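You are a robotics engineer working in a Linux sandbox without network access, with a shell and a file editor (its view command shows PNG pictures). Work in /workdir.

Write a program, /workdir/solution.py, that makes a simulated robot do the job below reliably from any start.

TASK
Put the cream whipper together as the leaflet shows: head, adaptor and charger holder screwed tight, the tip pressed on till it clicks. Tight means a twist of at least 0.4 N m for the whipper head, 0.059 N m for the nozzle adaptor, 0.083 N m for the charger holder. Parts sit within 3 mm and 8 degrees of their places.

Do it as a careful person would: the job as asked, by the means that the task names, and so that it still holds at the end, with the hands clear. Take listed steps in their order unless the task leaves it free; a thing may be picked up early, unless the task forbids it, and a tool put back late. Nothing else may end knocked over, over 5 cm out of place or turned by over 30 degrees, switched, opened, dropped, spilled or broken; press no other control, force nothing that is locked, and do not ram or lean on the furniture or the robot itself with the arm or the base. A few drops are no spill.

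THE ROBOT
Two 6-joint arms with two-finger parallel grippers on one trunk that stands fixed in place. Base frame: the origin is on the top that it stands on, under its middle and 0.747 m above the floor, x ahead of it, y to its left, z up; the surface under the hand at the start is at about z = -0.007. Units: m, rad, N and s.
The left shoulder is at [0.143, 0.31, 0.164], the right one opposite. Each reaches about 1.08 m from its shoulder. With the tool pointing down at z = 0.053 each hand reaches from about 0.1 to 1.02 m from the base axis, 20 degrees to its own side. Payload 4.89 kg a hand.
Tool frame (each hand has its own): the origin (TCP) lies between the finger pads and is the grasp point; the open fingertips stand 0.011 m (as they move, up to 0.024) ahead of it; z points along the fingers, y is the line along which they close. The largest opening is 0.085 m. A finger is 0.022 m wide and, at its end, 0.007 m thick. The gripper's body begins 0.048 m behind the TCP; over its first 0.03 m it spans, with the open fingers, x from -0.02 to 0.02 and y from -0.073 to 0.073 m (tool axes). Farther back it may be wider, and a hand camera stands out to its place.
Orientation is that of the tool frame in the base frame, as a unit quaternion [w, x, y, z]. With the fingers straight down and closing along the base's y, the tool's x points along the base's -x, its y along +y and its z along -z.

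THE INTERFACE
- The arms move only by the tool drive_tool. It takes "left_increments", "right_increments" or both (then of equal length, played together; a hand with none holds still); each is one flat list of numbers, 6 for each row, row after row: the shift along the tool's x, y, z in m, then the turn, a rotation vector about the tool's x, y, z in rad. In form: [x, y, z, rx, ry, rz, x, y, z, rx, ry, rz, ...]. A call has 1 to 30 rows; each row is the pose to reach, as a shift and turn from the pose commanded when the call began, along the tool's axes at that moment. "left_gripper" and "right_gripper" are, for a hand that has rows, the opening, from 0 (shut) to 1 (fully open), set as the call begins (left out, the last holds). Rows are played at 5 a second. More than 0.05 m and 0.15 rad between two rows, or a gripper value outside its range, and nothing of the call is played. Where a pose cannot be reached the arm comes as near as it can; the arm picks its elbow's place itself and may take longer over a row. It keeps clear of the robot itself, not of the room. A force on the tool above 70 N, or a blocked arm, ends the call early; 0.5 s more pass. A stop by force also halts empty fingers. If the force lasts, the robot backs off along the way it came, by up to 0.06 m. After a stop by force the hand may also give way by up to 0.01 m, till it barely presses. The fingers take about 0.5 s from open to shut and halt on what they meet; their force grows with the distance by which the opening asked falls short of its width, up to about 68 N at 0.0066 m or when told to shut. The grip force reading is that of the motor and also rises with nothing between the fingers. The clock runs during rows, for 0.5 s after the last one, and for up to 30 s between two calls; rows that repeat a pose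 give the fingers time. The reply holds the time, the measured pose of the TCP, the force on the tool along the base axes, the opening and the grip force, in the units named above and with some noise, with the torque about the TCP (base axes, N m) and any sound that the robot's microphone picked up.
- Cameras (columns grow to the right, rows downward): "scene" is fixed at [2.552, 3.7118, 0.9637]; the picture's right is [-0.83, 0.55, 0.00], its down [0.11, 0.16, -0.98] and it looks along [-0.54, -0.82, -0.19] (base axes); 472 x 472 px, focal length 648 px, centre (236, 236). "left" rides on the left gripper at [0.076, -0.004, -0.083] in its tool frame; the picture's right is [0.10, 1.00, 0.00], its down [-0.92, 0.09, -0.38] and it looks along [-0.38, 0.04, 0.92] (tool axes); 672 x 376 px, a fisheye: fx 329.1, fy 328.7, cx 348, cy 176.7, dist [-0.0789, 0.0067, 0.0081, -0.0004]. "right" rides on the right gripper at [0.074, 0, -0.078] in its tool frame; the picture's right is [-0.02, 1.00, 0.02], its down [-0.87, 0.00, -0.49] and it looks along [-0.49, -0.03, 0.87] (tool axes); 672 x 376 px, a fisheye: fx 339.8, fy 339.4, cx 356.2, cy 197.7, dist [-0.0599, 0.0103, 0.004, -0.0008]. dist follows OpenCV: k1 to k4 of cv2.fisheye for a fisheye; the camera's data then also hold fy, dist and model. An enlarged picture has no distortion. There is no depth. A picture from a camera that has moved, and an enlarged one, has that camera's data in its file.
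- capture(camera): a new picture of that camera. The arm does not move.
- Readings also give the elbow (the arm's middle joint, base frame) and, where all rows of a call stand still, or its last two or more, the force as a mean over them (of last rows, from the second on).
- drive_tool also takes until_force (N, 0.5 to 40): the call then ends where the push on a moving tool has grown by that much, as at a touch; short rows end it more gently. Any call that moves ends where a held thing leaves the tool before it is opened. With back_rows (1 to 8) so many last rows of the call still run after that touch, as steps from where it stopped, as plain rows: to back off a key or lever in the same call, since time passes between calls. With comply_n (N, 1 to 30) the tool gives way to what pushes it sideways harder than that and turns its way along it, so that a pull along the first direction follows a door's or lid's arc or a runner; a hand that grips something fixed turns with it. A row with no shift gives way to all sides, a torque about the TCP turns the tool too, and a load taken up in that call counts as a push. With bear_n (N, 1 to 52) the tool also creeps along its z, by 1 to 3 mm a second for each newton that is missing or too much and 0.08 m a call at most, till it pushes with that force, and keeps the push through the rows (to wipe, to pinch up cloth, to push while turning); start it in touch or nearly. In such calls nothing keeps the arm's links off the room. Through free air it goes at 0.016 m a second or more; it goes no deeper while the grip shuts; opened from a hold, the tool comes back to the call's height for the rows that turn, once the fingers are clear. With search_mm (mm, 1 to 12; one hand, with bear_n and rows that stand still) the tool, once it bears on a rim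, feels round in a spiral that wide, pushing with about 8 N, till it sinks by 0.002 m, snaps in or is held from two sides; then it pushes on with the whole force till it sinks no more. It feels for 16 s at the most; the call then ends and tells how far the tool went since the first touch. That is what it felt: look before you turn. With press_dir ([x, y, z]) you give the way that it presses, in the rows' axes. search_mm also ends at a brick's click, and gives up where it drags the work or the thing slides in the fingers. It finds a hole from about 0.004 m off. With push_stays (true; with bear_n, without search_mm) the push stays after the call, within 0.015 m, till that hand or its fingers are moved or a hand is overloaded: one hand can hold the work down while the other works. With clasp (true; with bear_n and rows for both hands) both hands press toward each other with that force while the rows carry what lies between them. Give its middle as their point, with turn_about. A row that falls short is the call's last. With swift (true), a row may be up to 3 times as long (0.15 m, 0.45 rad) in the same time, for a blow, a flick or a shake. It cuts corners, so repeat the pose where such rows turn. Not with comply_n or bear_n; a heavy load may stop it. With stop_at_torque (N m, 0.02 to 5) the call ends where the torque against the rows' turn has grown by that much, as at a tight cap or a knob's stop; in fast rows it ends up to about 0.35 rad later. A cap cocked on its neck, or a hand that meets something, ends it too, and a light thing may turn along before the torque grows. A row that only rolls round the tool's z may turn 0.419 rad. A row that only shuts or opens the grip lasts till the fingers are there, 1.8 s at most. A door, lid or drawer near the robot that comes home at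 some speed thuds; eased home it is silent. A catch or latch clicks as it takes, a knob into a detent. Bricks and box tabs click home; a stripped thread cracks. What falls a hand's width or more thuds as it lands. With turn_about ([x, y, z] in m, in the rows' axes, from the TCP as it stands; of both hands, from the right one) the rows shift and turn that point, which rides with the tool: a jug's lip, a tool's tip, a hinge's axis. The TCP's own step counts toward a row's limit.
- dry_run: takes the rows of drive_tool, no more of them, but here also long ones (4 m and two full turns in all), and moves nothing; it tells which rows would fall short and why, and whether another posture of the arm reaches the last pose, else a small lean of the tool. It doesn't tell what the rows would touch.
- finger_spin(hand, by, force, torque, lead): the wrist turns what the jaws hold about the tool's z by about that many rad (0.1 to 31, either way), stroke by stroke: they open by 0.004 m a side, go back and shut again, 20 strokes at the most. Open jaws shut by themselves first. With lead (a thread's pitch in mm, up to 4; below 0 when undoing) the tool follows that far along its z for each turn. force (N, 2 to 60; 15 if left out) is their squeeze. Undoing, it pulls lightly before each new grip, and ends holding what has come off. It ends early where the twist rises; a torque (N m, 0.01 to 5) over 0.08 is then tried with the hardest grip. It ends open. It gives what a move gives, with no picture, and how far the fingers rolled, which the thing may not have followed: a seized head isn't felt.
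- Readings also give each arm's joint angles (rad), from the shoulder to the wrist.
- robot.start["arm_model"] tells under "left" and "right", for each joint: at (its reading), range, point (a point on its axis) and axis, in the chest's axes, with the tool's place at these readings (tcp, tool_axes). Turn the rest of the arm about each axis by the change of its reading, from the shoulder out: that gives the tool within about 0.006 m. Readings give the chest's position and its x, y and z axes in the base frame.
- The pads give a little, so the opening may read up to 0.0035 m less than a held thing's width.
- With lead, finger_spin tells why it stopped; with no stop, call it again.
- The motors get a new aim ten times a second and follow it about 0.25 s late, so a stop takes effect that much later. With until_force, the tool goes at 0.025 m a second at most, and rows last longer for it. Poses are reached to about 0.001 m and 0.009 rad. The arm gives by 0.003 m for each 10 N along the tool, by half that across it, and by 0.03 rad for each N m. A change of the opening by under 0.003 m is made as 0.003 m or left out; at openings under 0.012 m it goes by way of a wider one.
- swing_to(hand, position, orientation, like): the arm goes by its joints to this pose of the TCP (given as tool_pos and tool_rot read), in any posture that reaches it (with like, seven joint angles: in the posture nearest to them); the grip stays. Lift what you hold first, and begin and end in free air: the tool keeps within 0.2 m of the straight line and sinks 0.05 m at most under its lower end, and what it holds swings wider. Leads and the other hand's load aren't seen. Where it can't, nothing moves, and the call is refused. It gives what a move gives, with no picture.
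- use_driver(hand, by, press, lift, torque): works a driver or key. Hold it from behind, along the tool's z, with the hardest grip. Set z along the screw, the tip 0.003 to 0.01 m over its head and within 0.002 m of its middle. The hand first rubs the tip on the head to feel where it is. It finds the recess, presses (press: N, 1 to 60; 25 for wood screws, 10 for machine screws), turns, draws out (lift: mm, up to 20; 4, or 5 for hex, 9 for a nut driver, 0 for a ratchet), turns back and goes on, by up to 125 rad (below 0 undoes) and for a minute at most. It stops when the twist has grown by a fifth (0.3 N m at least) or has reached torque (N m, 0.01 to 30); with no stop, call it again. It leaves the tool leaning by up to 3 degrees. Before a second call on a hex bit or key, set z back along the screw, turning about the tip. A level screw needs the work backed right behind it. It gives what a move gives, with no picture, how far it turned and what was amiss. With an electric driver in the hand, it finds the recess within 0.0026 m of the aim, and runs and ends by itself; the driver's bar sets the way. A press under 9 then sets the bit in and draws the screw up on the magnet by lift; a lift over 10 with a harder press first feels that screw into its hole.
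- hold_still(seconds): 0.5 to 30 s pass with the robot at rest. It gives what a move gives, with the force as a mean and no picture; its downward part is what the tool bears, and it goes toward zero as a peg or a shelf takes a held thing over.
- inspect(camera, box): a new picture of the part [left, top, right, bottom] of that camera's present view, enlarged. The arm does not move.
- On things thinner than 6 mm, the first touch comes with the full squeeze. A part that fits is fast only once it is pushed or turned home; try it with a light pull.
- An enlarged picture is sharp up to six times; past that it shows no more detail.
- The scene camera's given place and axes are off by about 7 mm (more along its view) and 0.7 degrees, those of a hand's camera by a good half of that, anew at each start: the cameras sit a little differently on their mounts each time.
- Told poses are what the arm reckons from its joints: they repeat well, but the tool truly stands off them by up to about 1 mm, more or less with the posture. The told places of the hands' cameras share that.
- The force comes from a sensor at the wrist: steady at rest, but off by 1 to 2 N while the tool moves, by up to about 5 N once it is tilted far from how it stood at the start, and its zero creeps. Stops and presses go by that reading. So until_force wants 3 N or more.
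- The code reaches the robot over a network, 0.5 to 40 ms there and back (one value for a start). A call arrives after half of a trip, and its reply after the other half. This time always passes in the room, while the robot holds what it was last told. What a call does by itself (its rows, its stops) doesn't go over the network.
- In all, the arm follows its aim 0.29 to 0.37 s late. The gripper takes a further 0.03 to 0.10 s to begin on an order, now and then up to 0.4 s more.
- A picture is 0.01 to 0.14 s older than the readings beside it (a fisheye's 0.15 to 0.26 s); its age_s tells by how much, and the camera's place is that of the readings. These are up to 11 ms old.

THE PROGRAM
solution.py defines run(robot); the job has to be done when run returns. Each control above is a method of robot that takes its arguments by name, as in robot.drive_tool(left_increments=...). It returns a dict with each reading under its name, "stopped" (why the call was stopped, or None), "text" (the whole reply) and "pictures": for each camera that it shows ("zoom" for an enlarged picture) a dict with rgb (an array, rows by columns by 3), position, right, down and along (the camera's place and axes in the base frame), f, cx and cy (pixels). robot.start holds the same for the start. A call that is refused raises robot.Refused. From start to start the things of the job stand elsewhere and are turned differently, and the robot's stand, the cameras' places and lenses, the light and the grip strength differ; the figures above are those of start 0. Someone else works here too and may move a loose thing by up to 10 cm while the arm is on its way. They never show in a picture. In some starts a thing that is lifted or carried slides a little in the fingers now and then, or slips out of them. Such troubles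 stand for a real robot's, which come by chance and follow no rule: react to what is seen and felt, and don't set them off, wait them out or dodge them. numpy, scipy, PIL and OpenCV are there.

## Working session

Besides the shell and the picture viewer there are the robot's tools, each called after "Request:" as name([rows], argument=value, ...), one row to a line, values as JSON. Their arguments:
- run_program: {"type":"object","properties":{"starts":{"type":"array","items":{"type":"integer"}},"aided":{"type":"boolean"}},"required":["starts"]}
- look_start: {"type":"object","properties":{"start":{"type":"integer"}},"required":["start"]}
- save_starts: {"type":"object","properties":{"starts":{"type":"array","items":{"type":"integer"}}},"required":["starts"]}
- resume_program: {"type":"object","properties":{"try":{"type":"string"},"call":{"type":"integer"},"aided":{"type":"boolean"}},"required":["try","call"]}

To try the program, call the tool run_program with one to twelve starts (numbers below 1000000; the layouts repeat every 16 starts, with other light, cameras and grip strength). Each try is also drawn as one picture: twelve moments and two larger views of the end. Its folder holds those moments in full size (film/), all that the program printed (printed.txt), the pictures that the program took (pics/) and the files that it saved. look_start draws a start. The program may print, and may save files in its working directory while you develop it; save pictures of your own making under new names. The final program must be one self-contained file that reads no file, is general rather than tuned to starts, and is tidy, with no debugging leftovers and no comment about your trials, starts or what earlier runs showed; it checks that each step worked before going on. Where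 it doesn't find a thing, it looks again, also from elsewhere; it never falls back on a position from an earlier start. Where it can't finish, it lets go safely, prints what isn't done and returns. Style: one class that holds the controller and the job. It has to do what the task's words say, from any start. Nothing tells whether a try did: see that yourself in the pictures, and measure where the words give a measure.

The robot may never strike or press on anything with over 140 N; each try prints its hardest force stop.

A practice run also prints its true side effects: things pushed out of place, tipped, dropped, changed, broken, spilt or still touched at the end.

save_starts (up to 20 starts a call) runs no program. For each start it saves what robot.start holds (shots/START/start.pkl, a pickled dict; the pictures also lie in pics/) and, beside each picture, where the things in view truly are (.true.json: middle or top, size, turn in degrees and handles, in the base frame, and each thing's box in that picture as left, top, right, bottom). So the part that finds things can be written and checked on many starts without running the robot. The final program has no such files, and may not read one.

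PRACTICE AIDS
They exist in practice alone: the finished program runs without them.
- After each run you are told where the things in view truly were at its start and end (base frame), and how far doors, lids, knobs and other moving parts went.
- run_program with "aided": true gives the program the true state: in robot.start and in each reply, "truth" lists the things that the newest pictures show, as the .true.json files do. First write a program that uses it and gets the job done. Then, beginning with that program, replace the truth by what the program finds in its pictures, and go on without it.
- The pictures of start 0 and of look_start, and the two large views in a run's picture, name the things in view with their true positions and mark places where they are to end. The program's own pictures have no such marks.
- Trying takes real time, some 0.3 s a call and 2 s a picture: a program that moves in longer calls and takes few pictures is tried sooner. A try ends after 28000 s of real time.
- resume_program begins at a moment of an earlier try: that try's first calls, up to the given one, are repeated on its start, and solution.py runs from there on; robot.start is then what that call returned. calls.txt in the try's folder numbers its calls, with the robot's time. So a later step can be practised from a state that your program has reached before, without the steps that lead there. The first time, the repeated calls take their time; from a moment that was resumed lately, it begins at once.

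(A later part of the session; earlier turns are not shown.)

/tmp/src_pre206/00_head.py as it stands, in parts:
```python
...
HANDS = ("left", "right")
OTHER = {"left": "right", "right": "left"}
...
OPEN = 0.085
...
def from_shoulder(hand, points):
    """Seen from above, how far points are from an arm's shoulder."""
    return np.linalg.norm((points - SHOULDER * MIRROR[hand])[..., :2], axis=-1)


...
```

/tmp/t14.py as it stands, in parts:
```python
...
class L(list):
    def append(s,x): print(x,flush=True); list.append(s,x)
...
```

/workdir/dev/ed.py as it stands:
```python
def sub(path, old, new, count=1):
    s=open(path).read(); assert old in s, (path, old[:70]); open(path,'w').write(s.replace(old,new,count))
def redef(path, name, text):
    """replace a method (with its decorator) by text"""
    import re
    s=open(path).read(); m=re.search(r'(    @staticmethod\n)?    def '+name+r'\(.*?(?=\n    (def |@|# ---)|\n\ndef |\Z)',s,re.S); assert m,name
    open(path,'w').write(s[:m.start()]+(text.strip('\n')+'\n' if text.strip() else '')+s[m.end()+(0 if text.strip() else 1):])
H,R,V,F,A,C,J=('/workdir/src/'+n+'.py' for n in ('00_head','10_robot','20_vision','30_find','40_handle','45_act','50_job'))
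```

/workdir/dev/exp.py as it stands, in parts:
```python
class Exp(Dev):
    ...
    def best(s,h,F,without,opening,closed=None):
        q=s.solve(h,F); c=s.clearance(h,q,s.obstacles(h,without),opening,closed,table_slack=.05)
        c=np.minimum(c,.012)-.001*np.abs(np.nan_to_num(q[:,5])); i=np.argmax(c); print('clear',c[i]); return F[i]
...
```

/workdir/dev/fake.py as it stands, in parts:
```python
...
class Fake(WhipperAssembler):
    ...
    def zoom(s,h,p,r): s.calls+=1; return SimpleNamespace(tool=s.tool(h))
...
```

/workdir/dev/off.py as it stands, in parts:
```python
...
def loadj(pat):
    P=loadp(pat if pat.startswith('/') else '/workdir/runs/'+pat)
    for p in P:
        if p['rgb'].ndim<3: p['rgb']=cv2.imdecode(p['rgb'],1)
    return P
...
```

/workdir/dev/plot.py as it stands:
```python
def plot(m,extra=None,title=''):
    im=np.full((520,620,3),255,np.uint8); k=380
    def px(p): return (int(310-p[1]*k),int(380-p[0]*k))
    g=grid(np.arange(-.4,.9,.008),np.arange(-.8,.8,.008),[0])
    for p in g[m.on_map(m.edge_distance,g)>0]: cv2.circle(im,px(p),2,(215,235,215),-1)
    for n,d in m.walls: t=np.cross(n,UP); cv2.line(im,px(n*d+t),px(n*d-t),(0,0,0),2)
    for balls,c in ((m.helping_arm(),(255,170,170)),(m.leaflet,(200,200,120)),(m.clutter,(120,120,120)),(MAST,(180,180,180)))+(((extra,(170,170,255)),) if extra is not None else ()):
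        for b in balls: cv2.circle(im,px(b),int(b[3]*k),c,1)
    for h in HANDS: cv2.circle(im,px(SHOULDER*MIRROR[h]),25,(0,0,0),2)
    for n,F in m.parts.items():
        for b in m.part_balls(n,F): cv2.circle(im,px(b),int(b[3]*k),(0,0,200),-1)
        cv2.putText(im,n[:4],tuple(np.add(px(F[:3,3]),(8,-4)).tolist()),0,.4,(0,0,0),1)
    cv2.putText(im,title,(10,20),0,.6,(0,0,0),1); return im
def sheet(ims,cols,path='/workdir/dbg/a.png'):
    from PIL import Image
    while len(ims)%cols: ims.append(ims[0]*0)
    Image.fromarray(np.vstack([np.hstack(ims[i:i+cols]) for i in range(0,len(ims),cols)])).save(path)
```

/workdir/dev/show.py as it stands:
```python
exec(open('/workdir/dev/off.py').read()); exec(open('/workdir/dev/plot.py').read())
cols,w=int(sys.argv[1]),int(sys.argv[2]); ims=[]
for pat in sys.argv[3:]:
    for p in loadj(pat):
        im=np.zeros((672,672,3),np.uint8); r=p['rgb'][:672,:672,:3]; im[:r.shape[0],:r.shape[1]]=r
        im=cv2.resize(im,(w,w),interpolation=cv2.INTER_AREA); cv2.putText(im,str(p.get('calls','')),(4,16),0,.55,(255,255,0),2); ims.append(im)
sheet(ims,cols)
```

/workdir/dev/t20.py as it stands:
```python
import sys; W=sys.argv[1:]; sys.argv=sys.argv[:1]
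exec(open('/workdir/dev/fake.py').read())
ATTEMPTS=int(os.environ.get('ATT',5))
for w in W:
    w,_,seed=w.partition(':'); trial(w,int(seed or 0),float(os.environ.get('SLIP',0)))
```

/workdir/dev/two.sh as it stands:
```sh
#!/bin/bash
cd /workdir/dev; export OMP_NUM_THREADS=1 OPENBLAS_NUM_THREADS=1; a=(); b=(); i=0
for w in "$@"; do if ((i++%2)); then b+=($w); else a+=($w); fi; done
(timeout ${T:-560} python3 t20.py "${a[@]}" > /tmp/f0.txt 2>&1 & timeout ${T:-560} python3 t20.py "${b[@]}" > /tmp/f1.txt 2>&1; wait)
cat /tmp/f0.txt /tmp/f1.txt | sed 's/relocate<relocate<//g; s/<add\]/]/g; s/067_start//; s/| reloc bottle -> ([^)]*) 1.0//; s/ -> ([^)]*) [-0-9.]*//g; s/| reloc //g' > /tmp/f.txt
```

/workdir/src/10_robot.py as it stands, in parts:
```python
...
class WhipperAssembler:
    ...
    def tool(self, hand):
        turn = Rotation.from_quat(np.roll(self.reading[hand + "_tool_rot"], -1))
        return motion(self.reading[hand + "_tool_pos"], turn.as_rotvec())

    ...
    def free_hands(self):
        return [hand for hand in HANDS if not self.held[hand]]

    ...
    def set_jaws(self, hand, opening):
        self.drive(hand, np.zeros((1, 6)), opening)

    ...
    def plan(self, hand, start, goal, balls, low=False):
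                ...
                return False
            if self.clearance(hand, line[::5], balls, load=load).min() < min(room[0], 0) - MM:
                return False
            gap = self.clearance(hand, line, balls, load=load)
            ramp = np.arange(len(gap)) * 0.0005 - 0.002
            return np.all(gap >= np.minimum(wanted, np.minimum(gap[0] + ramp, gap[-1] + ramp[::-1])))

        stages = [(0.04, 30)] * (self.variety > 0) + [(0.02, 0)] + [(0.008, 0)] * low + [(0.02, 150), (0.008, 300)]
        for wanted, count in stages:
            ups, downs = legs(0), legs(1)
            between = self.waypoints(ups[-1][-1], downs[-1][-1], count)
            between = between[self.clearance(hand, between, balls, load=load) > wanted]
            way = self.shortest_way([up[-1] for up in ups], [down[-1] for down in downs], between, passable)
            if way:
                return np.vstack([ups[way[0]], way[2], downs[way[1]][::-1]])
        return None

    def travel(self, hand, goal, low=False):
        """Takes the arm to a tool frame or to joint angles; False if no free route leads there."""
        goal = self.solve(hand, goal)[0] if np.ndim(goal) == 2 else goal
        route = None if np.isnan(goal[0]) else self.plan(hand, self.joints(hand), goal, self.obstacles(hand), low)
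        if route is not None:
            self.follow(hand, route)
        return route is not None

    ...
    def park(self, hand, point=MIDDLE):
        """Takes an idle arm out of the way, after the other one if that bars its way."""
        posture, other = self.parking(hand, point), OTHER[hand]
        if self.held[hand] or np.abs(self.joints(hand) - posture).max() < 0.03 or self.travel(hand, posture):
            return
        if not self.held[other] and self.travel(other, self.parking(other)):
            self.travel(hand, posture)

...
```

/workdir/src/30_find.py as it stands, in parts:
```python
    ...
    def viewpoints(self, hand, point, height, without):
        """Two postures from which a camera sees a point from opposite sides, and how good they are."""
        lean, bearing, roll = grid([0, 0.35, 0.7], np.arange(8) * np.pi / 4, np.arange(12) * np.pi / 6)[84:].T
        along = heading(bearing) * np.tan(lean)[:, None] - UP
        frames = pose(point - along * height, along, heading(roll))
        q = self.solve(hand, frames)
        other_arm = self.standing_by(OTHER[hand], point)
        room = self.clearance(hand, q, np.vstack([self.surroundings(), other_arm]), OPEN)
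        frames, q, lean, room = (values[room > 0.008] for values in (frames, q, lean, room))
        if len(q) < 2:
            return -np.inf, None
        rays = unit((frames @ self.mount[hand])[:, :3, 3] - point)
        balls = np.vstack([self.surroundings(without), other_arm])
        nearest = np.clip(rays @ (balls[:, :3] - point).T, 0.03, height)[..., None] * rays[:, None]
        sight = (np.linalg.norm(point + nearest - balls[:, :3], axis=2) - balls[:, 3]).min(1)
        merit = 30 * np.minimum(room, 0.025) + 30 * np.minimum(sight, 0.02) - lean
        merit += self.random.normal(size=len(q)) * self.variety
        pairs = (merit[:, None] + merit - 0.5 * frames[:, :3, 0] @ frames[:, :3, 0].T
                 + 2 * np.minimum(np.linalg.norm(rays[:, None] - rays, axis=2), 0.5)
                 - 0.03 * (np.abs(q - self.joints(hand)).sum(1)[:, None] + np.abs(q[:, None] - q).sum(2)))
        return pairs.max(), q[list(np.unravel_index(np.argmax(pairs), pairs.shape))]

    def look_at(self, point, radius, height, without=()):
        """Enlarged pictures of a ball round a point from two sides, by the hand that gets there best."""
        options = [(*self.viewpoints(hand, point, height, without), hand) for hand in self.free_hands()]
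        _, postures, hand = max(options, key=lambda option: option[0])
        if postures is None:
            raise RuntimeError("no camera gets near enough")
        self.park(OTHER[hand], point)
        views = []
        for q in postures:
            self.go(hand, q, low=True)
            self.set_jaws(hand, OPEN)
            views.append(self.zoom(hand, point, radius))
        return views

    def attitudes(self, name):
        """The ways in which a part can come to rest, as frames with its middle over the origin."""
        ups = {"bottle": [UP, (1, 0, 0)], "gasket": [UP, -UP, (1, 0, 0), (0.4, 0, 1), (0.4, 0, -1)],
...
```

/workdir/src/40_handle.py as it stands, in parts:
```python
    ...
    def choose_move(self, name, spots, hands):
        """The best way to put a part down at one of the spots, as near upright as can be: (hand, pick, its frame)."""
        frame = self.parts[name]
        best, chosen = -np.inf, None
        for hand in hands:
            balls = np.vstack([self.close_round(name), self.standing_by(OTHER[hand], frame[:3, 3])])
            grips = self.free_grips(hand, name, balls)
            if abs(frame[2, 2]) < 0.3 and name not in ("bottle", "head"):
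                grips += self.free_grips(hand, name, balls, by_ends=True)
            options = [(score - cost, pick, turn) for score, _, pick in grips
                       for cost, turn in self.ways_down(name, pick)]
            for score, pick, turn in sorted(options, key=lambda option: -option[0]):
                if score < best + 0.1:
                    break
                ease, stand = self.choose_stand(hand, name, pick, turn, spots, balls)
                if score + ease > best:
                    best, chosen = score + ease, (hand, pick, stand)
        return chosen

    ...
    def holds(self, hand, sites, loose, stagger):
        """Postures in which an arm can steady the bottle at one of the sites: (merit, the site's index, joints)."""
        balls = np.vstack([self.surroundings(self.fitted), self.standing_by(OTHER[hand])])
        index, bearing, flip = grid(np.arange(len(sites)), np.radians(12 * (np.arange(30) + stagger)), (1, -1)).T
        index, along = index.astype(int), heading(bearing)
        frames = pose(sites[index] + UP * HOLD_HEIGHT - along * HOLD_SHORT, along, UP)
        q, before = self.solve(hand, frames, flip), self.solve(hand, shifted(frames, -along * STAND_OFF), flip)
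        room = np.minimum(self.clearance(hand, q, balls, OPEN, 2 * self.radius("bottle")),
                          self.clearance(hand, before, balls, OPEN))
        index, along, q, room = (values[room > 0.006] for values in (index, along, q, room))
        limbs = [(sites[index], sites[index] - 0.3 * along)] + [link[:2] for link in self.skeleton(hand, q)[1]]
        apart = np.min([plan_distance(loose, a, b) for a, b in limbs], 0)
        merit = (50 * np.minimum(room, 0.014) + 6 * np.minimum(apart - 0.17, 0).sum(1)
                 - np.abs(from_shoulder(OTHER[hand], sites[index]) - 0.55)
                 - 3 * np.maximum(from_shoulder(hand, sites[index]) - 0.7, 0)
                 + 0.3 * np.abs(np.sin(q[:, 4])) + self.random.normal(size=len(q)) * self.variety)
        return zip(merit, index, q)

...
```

```bash
cd /workdir/dev; cat > a2.py <<'E'
exec(open('ed.py').read())
sub(A,'''                 - 3 * np.maximum(from_shoulder(hand, sites[index]) - 0.7, 0)
''','''                 - 30 * np.maximum(0.32 - from_shoulder(OTHER[hand], sites[index]), 0)
                 - 3 * np.maximum(from_shoulder(hand, sites[index]) - 0.7, 0)
''')
sub(R,'''        for wanted, count in stages:''','''        for wanted, count in stages + [(0.002, 100)] * (self.variety > 0.1):''')
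E
python3 a2.py; ATT=16 T=570 ./two.sh r77 r104 089_start192; cut -c1-900 /tmp/f.txt
```

```text
r77 0 OK 405 calls 26s | site left (161 -146) 18s [-3.2*1 -2.1*1]  head
Traceback (most recent call last):
  File "/workdir/dev/t20.py", line 5, in <module>
    w,_,seed=w.partition(':'); trial(w,int(seed or 0),float(os.environ.get('SLIP',0)))
                               ~~~~~^^^^^^^^^^^^^^^^^^^^^^^^^^^^^^^^^^^^^^^^^^^^^^^^^^
  File "<string>", line 90, in trial
  File "<string>", line 88, in job
  File "<string>", line 88, in <genexpr>
  File "<string>", line 2097, in persist
  File "<string>", line 85, in report
  File "<string>", line 2094, in persist
  File "<string>", line 2044, in add
  File "<string>", line 1706, in locate
  File "<string>", line 1188, in search
  File "<string>", line 72, in sightings
KeyError: 'piston'
r104 0 OK 415 calls 203s | site right (293 -115) 12s [-7.6*1 -2.0*1]  | !! the right arm found no free way [go<steady<bring] x2 tip
```

```bash
cd /workdir; grep "examine\|=====" runs/089_start192/log.txt | head -32 | cut -c1-160; cd dev; python3 show.py 3 560 '089_start192/p001[0369]*' '089_start192/p002[29]*' '089_start192/p003[258]*'
```

```text
#55 examine gasket (379.8 363.7 -6.7) x33 [0.7, 0.27, 0.12, 0.12, 0.12, 0.7]  scale 1.007
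#56 examine piston (91.4 233.3 -6.7) x0 []  
#76 examine piston (93.6 235.2 -6.7) x0 []  
#99 examine piston (87.5 234.8 -6.7) x0 []  
#116 examine piston (87.5 228.4 -6.7) x0 []  
#123 examine adaptor (352.5 114.4 -6.7) x23 [0.07, 0.07, 0.33, 0.28, 0.33, 0.37]  
#130 examine charger (302.8 170.9 -6.7) x24 [0.32, 0.16, 0.07, 0.07, 0.04, 0.36]  
#137 examine bottle (238.7 249.0 -6.7) x33 [0.58, 0.06, 0.09, 0.09, 0.08, 0.62]  
#144 examine holder (398.8 270.6 -6.7) x27 [0.05, 0.03, 0.43, 0.21, 0.43, 0.46]  
#151 examine tip (22.4 121.5 -6.7) x42 [0.05, 0.04, 0.56, 0.22, 0.56, 0.64]  
#158 examine head (540.4 331.4 -6.7) x31 [0.45, 0.18, 0.45, 0.19, 0.18, 0.47]  
#158 ===== survey True sim 369s real 688s
#183 examine bottle (240.0 0.5 -6.7) x32 [0.57, 0.06, 0.09, 0.09, 0.07, 0.61]  
#227 ===== add gasket True sim 496s real 857s
#333 ===== add head True sim 703s real 1250s
#357 examine piston (93.6 235.3 -6.7) x38 [0.55, 0.18, 0.11, 0.11, 0.13, 0.57]  
#401 examine piston (116.1 169.7 -6.7) x25 [0.1, 0.13, 0.33, 0.33, 0.19, 0.38]  
#421 examine piston (76.6 193.7 -6.7) x0 [0.03, 0.04, 0.03, 0.02, 0.02, 0.04]  
#449 examine piston (115.7 169.5 -6.7) x23 [0.06, 0.08, 0.24, 0.24, 0.14, 0.32]  
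#467 examine piston (77.6 194.4 -6.7) x0 [0.01, 0.01, 0.02, 0.02, 0.01, 0.02]  
#498 examine piston (116.0 175.1 -6.7) x24 [0.1, 0.15, 0.33, 0.33, 0.14, 0.35]  
#515 examine piston (75.7 199.5 -6.7) x0 [0.04, 0.04, 0.03, 0.02, 0.04, 0.04]  
#548 examine piston (116.8 177.5 -6.7) x33 [0.05, 0.08, 0.45, 0.44, 0.23, 0.45]  
#567 examine piston (74.6 201.5 -6.7) x0 [0.02, 0.01, 0.04, 0.02, 0.02, 0.04]  
#596 examine piston (116.4 180.3 -6.7) x25 [0.11, 0.17, 0.34, 0.2, 0.34, 0.4]  
#617 examine piston (73.0 204.1 -6.7) x0 [0.01, 0.01, 0.02, 0.02, 0.01, 0.02]  
#649 examine piston (121.1 188.2 -6.7) x24 [0.09, 0.08, 0.33, 0.19, 0.33, 0.37]  
#677 examine piston (415.1 175.2 -6.7) x31 [0.06, 0.07, 0.42, 0.2, 0.12, 0.46]  
#727 ===== add piston True sim 1549s real 2217s
#753 examine adaptor (350.5 116.4 -6.7) x0 [0.01, 0.0, 0.01, 0.0, 0.0, 0.01]  
#776 examine adaptor (272.1 52.9 -6.7) x27 [0.07, 0.06, 0.38, 0.34, 0.1, 0.39]  
#802 examine adaptor (589.6 350.0 -6.7) x22 [0.11, 0.11, 0.3, 0.25, 0.29, 0.33]  
```

View /workdir/dbg/a.png

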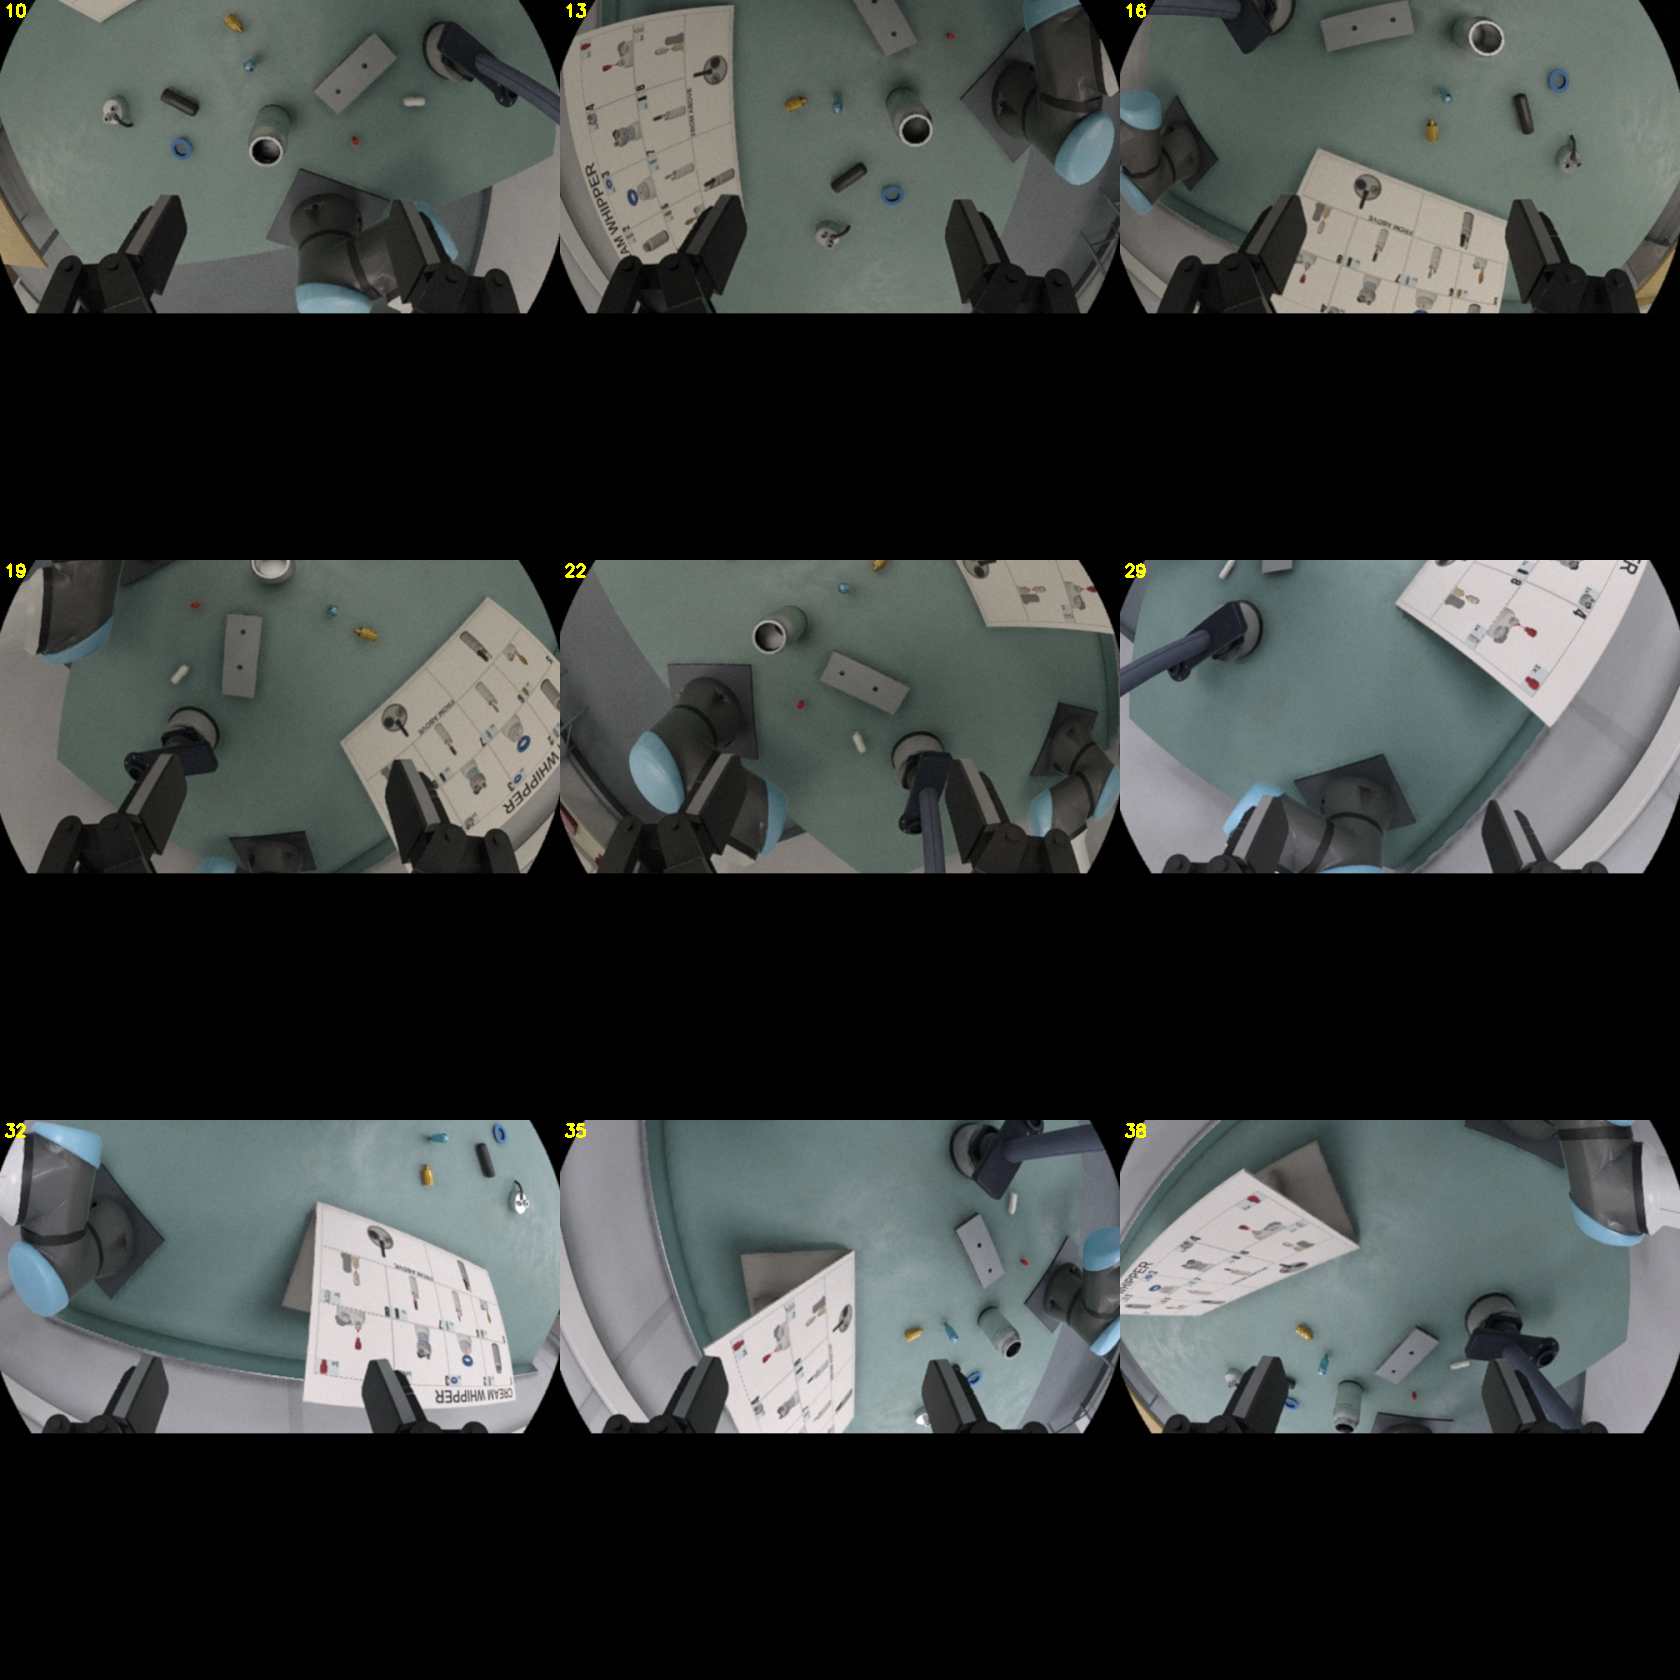

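```bash
cd /workdir/dev; cat > a2.py <<'E'
exec(open('ed.py').read())
redef(F,'look_at','''
    def look_at(self, point, radius, height, without=()):
        """Enlarged pictures of a ball round a point from two sides, by the hand that gets there best."""
        options = [(*self.viewpoints(hand, point, height, without), hand) for hand in self.free_hands()]
        for _, postures, hand in sorted(options, key=lambda option: -option[0]):
            views = []
            for q in postures:
                self.park(OTHER[hand], point)
                if not self.travel(hand, q, low=True):
                    break
                self.set_jaws(hand, OPEN)
                views.append(self.zoom(hand, point, radius))
            if len(views) == 2:
                return views
        raise RuntimeError("no camera gets near enough")
''')
sub(F,'''            return -np.inf, None
''','''            return -np.inf, []
''')
sub(A,'''            options = [(score - cost, pick, turn) for score, _, pick in grips
''','''            favour = self.random.normal() * 3 * self.variety
            options = [(score + favour - cost, pick, turn) for score, _, pick in grips
''')
E
python3 a2.py; cat > a1.py <<'E'
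import sys; sys.argv=sys.argv[:1]
exec(open('fake.py').read())
m=Fake('089_start192'); p=loadj('089_start192/p0055*')[0]; m.reading.update(p['state'])
t=time.time(); V=m.look_at(np.array([.0914,.2333,.008]),.035,.15); print([v.tool[:3,3] for v in V],time.time()-t,[m.tool(h)[:3,3] for h in HANDS])
E
python3 a1.py; SLIP=0.25 ATT=16 T=480 ./two.sh 0:1 1:2 2:3 3:4 4:5 5:6 6:7 7:8 8:9 9:10 10:11 11:12 12:13 13:14 14:15 15:16; cut -c1-330 /tmp/f.txt
```

```text
[array([0.1301, 0.1946, 0.158 ]), array([0.1301, 0.1946, 0.158 ])] 24.846301317214966 [array([0.1301, 0.1946, 0.158 ]), array([ 0.2177, -0.1497,  0.6251])]
0 1 OK 517 calls 18s | site right (205 -35) 4s [-0.7*1]  | slip charger (216 109) up=[1. 0. 0.] gap 5 | slip charger (223 133) up=[1. 0. 0.] gap 21 tip tip
Traceback (most recent call last):
  File "/workdir/dev/t20.py", line 5, in <module>
    w,_,seed=w.partition(':'); trial(w,int(seed or 0),float(os.environ.get('SLIP',0)))
                               ~~~~~^^^^^^^^^^^^^^^^^^^^^^^^^^^^^^^^^^^^^^^^^^^^^^^^^^
  File "<string>", line 90, in trial
  File "<string>", line 8, in __init__
  File "<string>", line 40, in world
  File "<string>", line 6, in survey_data
ValueError: need at least one array to concatenate
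1 2 FAILED 1228 calls 150s | site right (380 0) 10s [-0.9*1]  | slip head (407 74) up=[-1.  0.  0.] gap 5 | drag (-15 5) lean 0 head | drag (-13 -5) lean 0 head | drag (-15 5) lean 0 head | drag (-15 5) lean 0 head | !! no grip takes the head to its seat [bring] | drag (-15 5) lean 0 head | drag (-15 5) lean 0 head | drag (-13 -
3 4 OK 602 calls 28s | site left (345 140) 7s [-2.3*1]  head | slip head (61 -116) up=[ 0.  0. -1.] gap 46 head head | slip piston (555 -221) up=[1. 0. 0.] gap 10 piston | slip piston (382 -273) up=[1. 0. 0.] gap 50 | slip adaptor (365 -189) up=[1. 0. 0.] gap 13
Traceback (most recent call last):
  File "/workdir/dev/t20.py", line 5, in <module>
    w,_,seed=w.partition(':'); trial(w,int(seed or 0),float(os.environ.get('SLIP',0)))
                               ~~~~~^^^^^^^^^^^^^^^^^^^^^^^^^^^^^^^^^^^^^^^^^^^^^^^^^^
  File "<string>", line 90, in trial
  File "<string>", line 8, in __init__
  File "<string>", line 40, in world
  File "<string>", line 6, in survey_data
ValueError: need at least one array to concatenate
```

```bash
cd /workdir; wc -l src/*.py; cat dev/two.sh; cat dev/fk.sh; cat dev/f.sh
```

```text
   159 src/00_head.py
   444 src/10_robot.py
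   282 src/20_vision.py
   347 src/30_find.py
   353 src/40_handle.py
   378 src/45_act.py
   169 src/50_job.py
  2132 total
#!/bin/bash
cd /workdir/dev; export OMP_NUM_THREADS=1 OPENBLAS_NUM_THREADS=1; a=(); b=(); i=0
for w in "$@"; do if ((i++%2)); then b+=($w); else a+=($w); fi; done
(timeout ${T:-560} python3 t20.py "${a[@]}" > /tmp/f0.txt 2>&1 & timeout ${T:-560} python3 t20.py "${b[@]}" > /tmp/f1.txt 2>&1; wait)
cat /tmp/f0.txt /tmp/f1.txt | sed 's/relocate<relocate<//g; s/<add\]/]/g; s/067_start//; s/| reloc bottle -> ([^)]*) 1.0//; s/ -> ([^)]*) [-0-9.]*//g; s/| reloc //g' > /tmp/f.txt
#!/bin/bash
cd /workdir/dev; export OMP_NUM_THREADS=1 OPENBLAS_NUM_THREADS=1
(timeout ${T:-560} python3 fake.py 0 "$@" > /tmp/f0.txt 2>&1 & timeout ${T:-560} python3 fake.py 1 "$@" > /tmp/f1.txt 2>&1; wait)
cat /tmp/f0.txt /tmp/f1.txt | sed 's/relocate<relocate<//g; s/<add\]/]/g; s/067_start//; s/| reloc bottle -> ([^)]*) 1.0//' > /tmp/f.txt
#!/bin/bash
cd /workdir/dev; ./mk.sh ../src/[0-5]*.py full.py "$@"; python3 -m py_compile ../solution.py; python3 -m pyflakes ../solution.py 2>/dev/null
```

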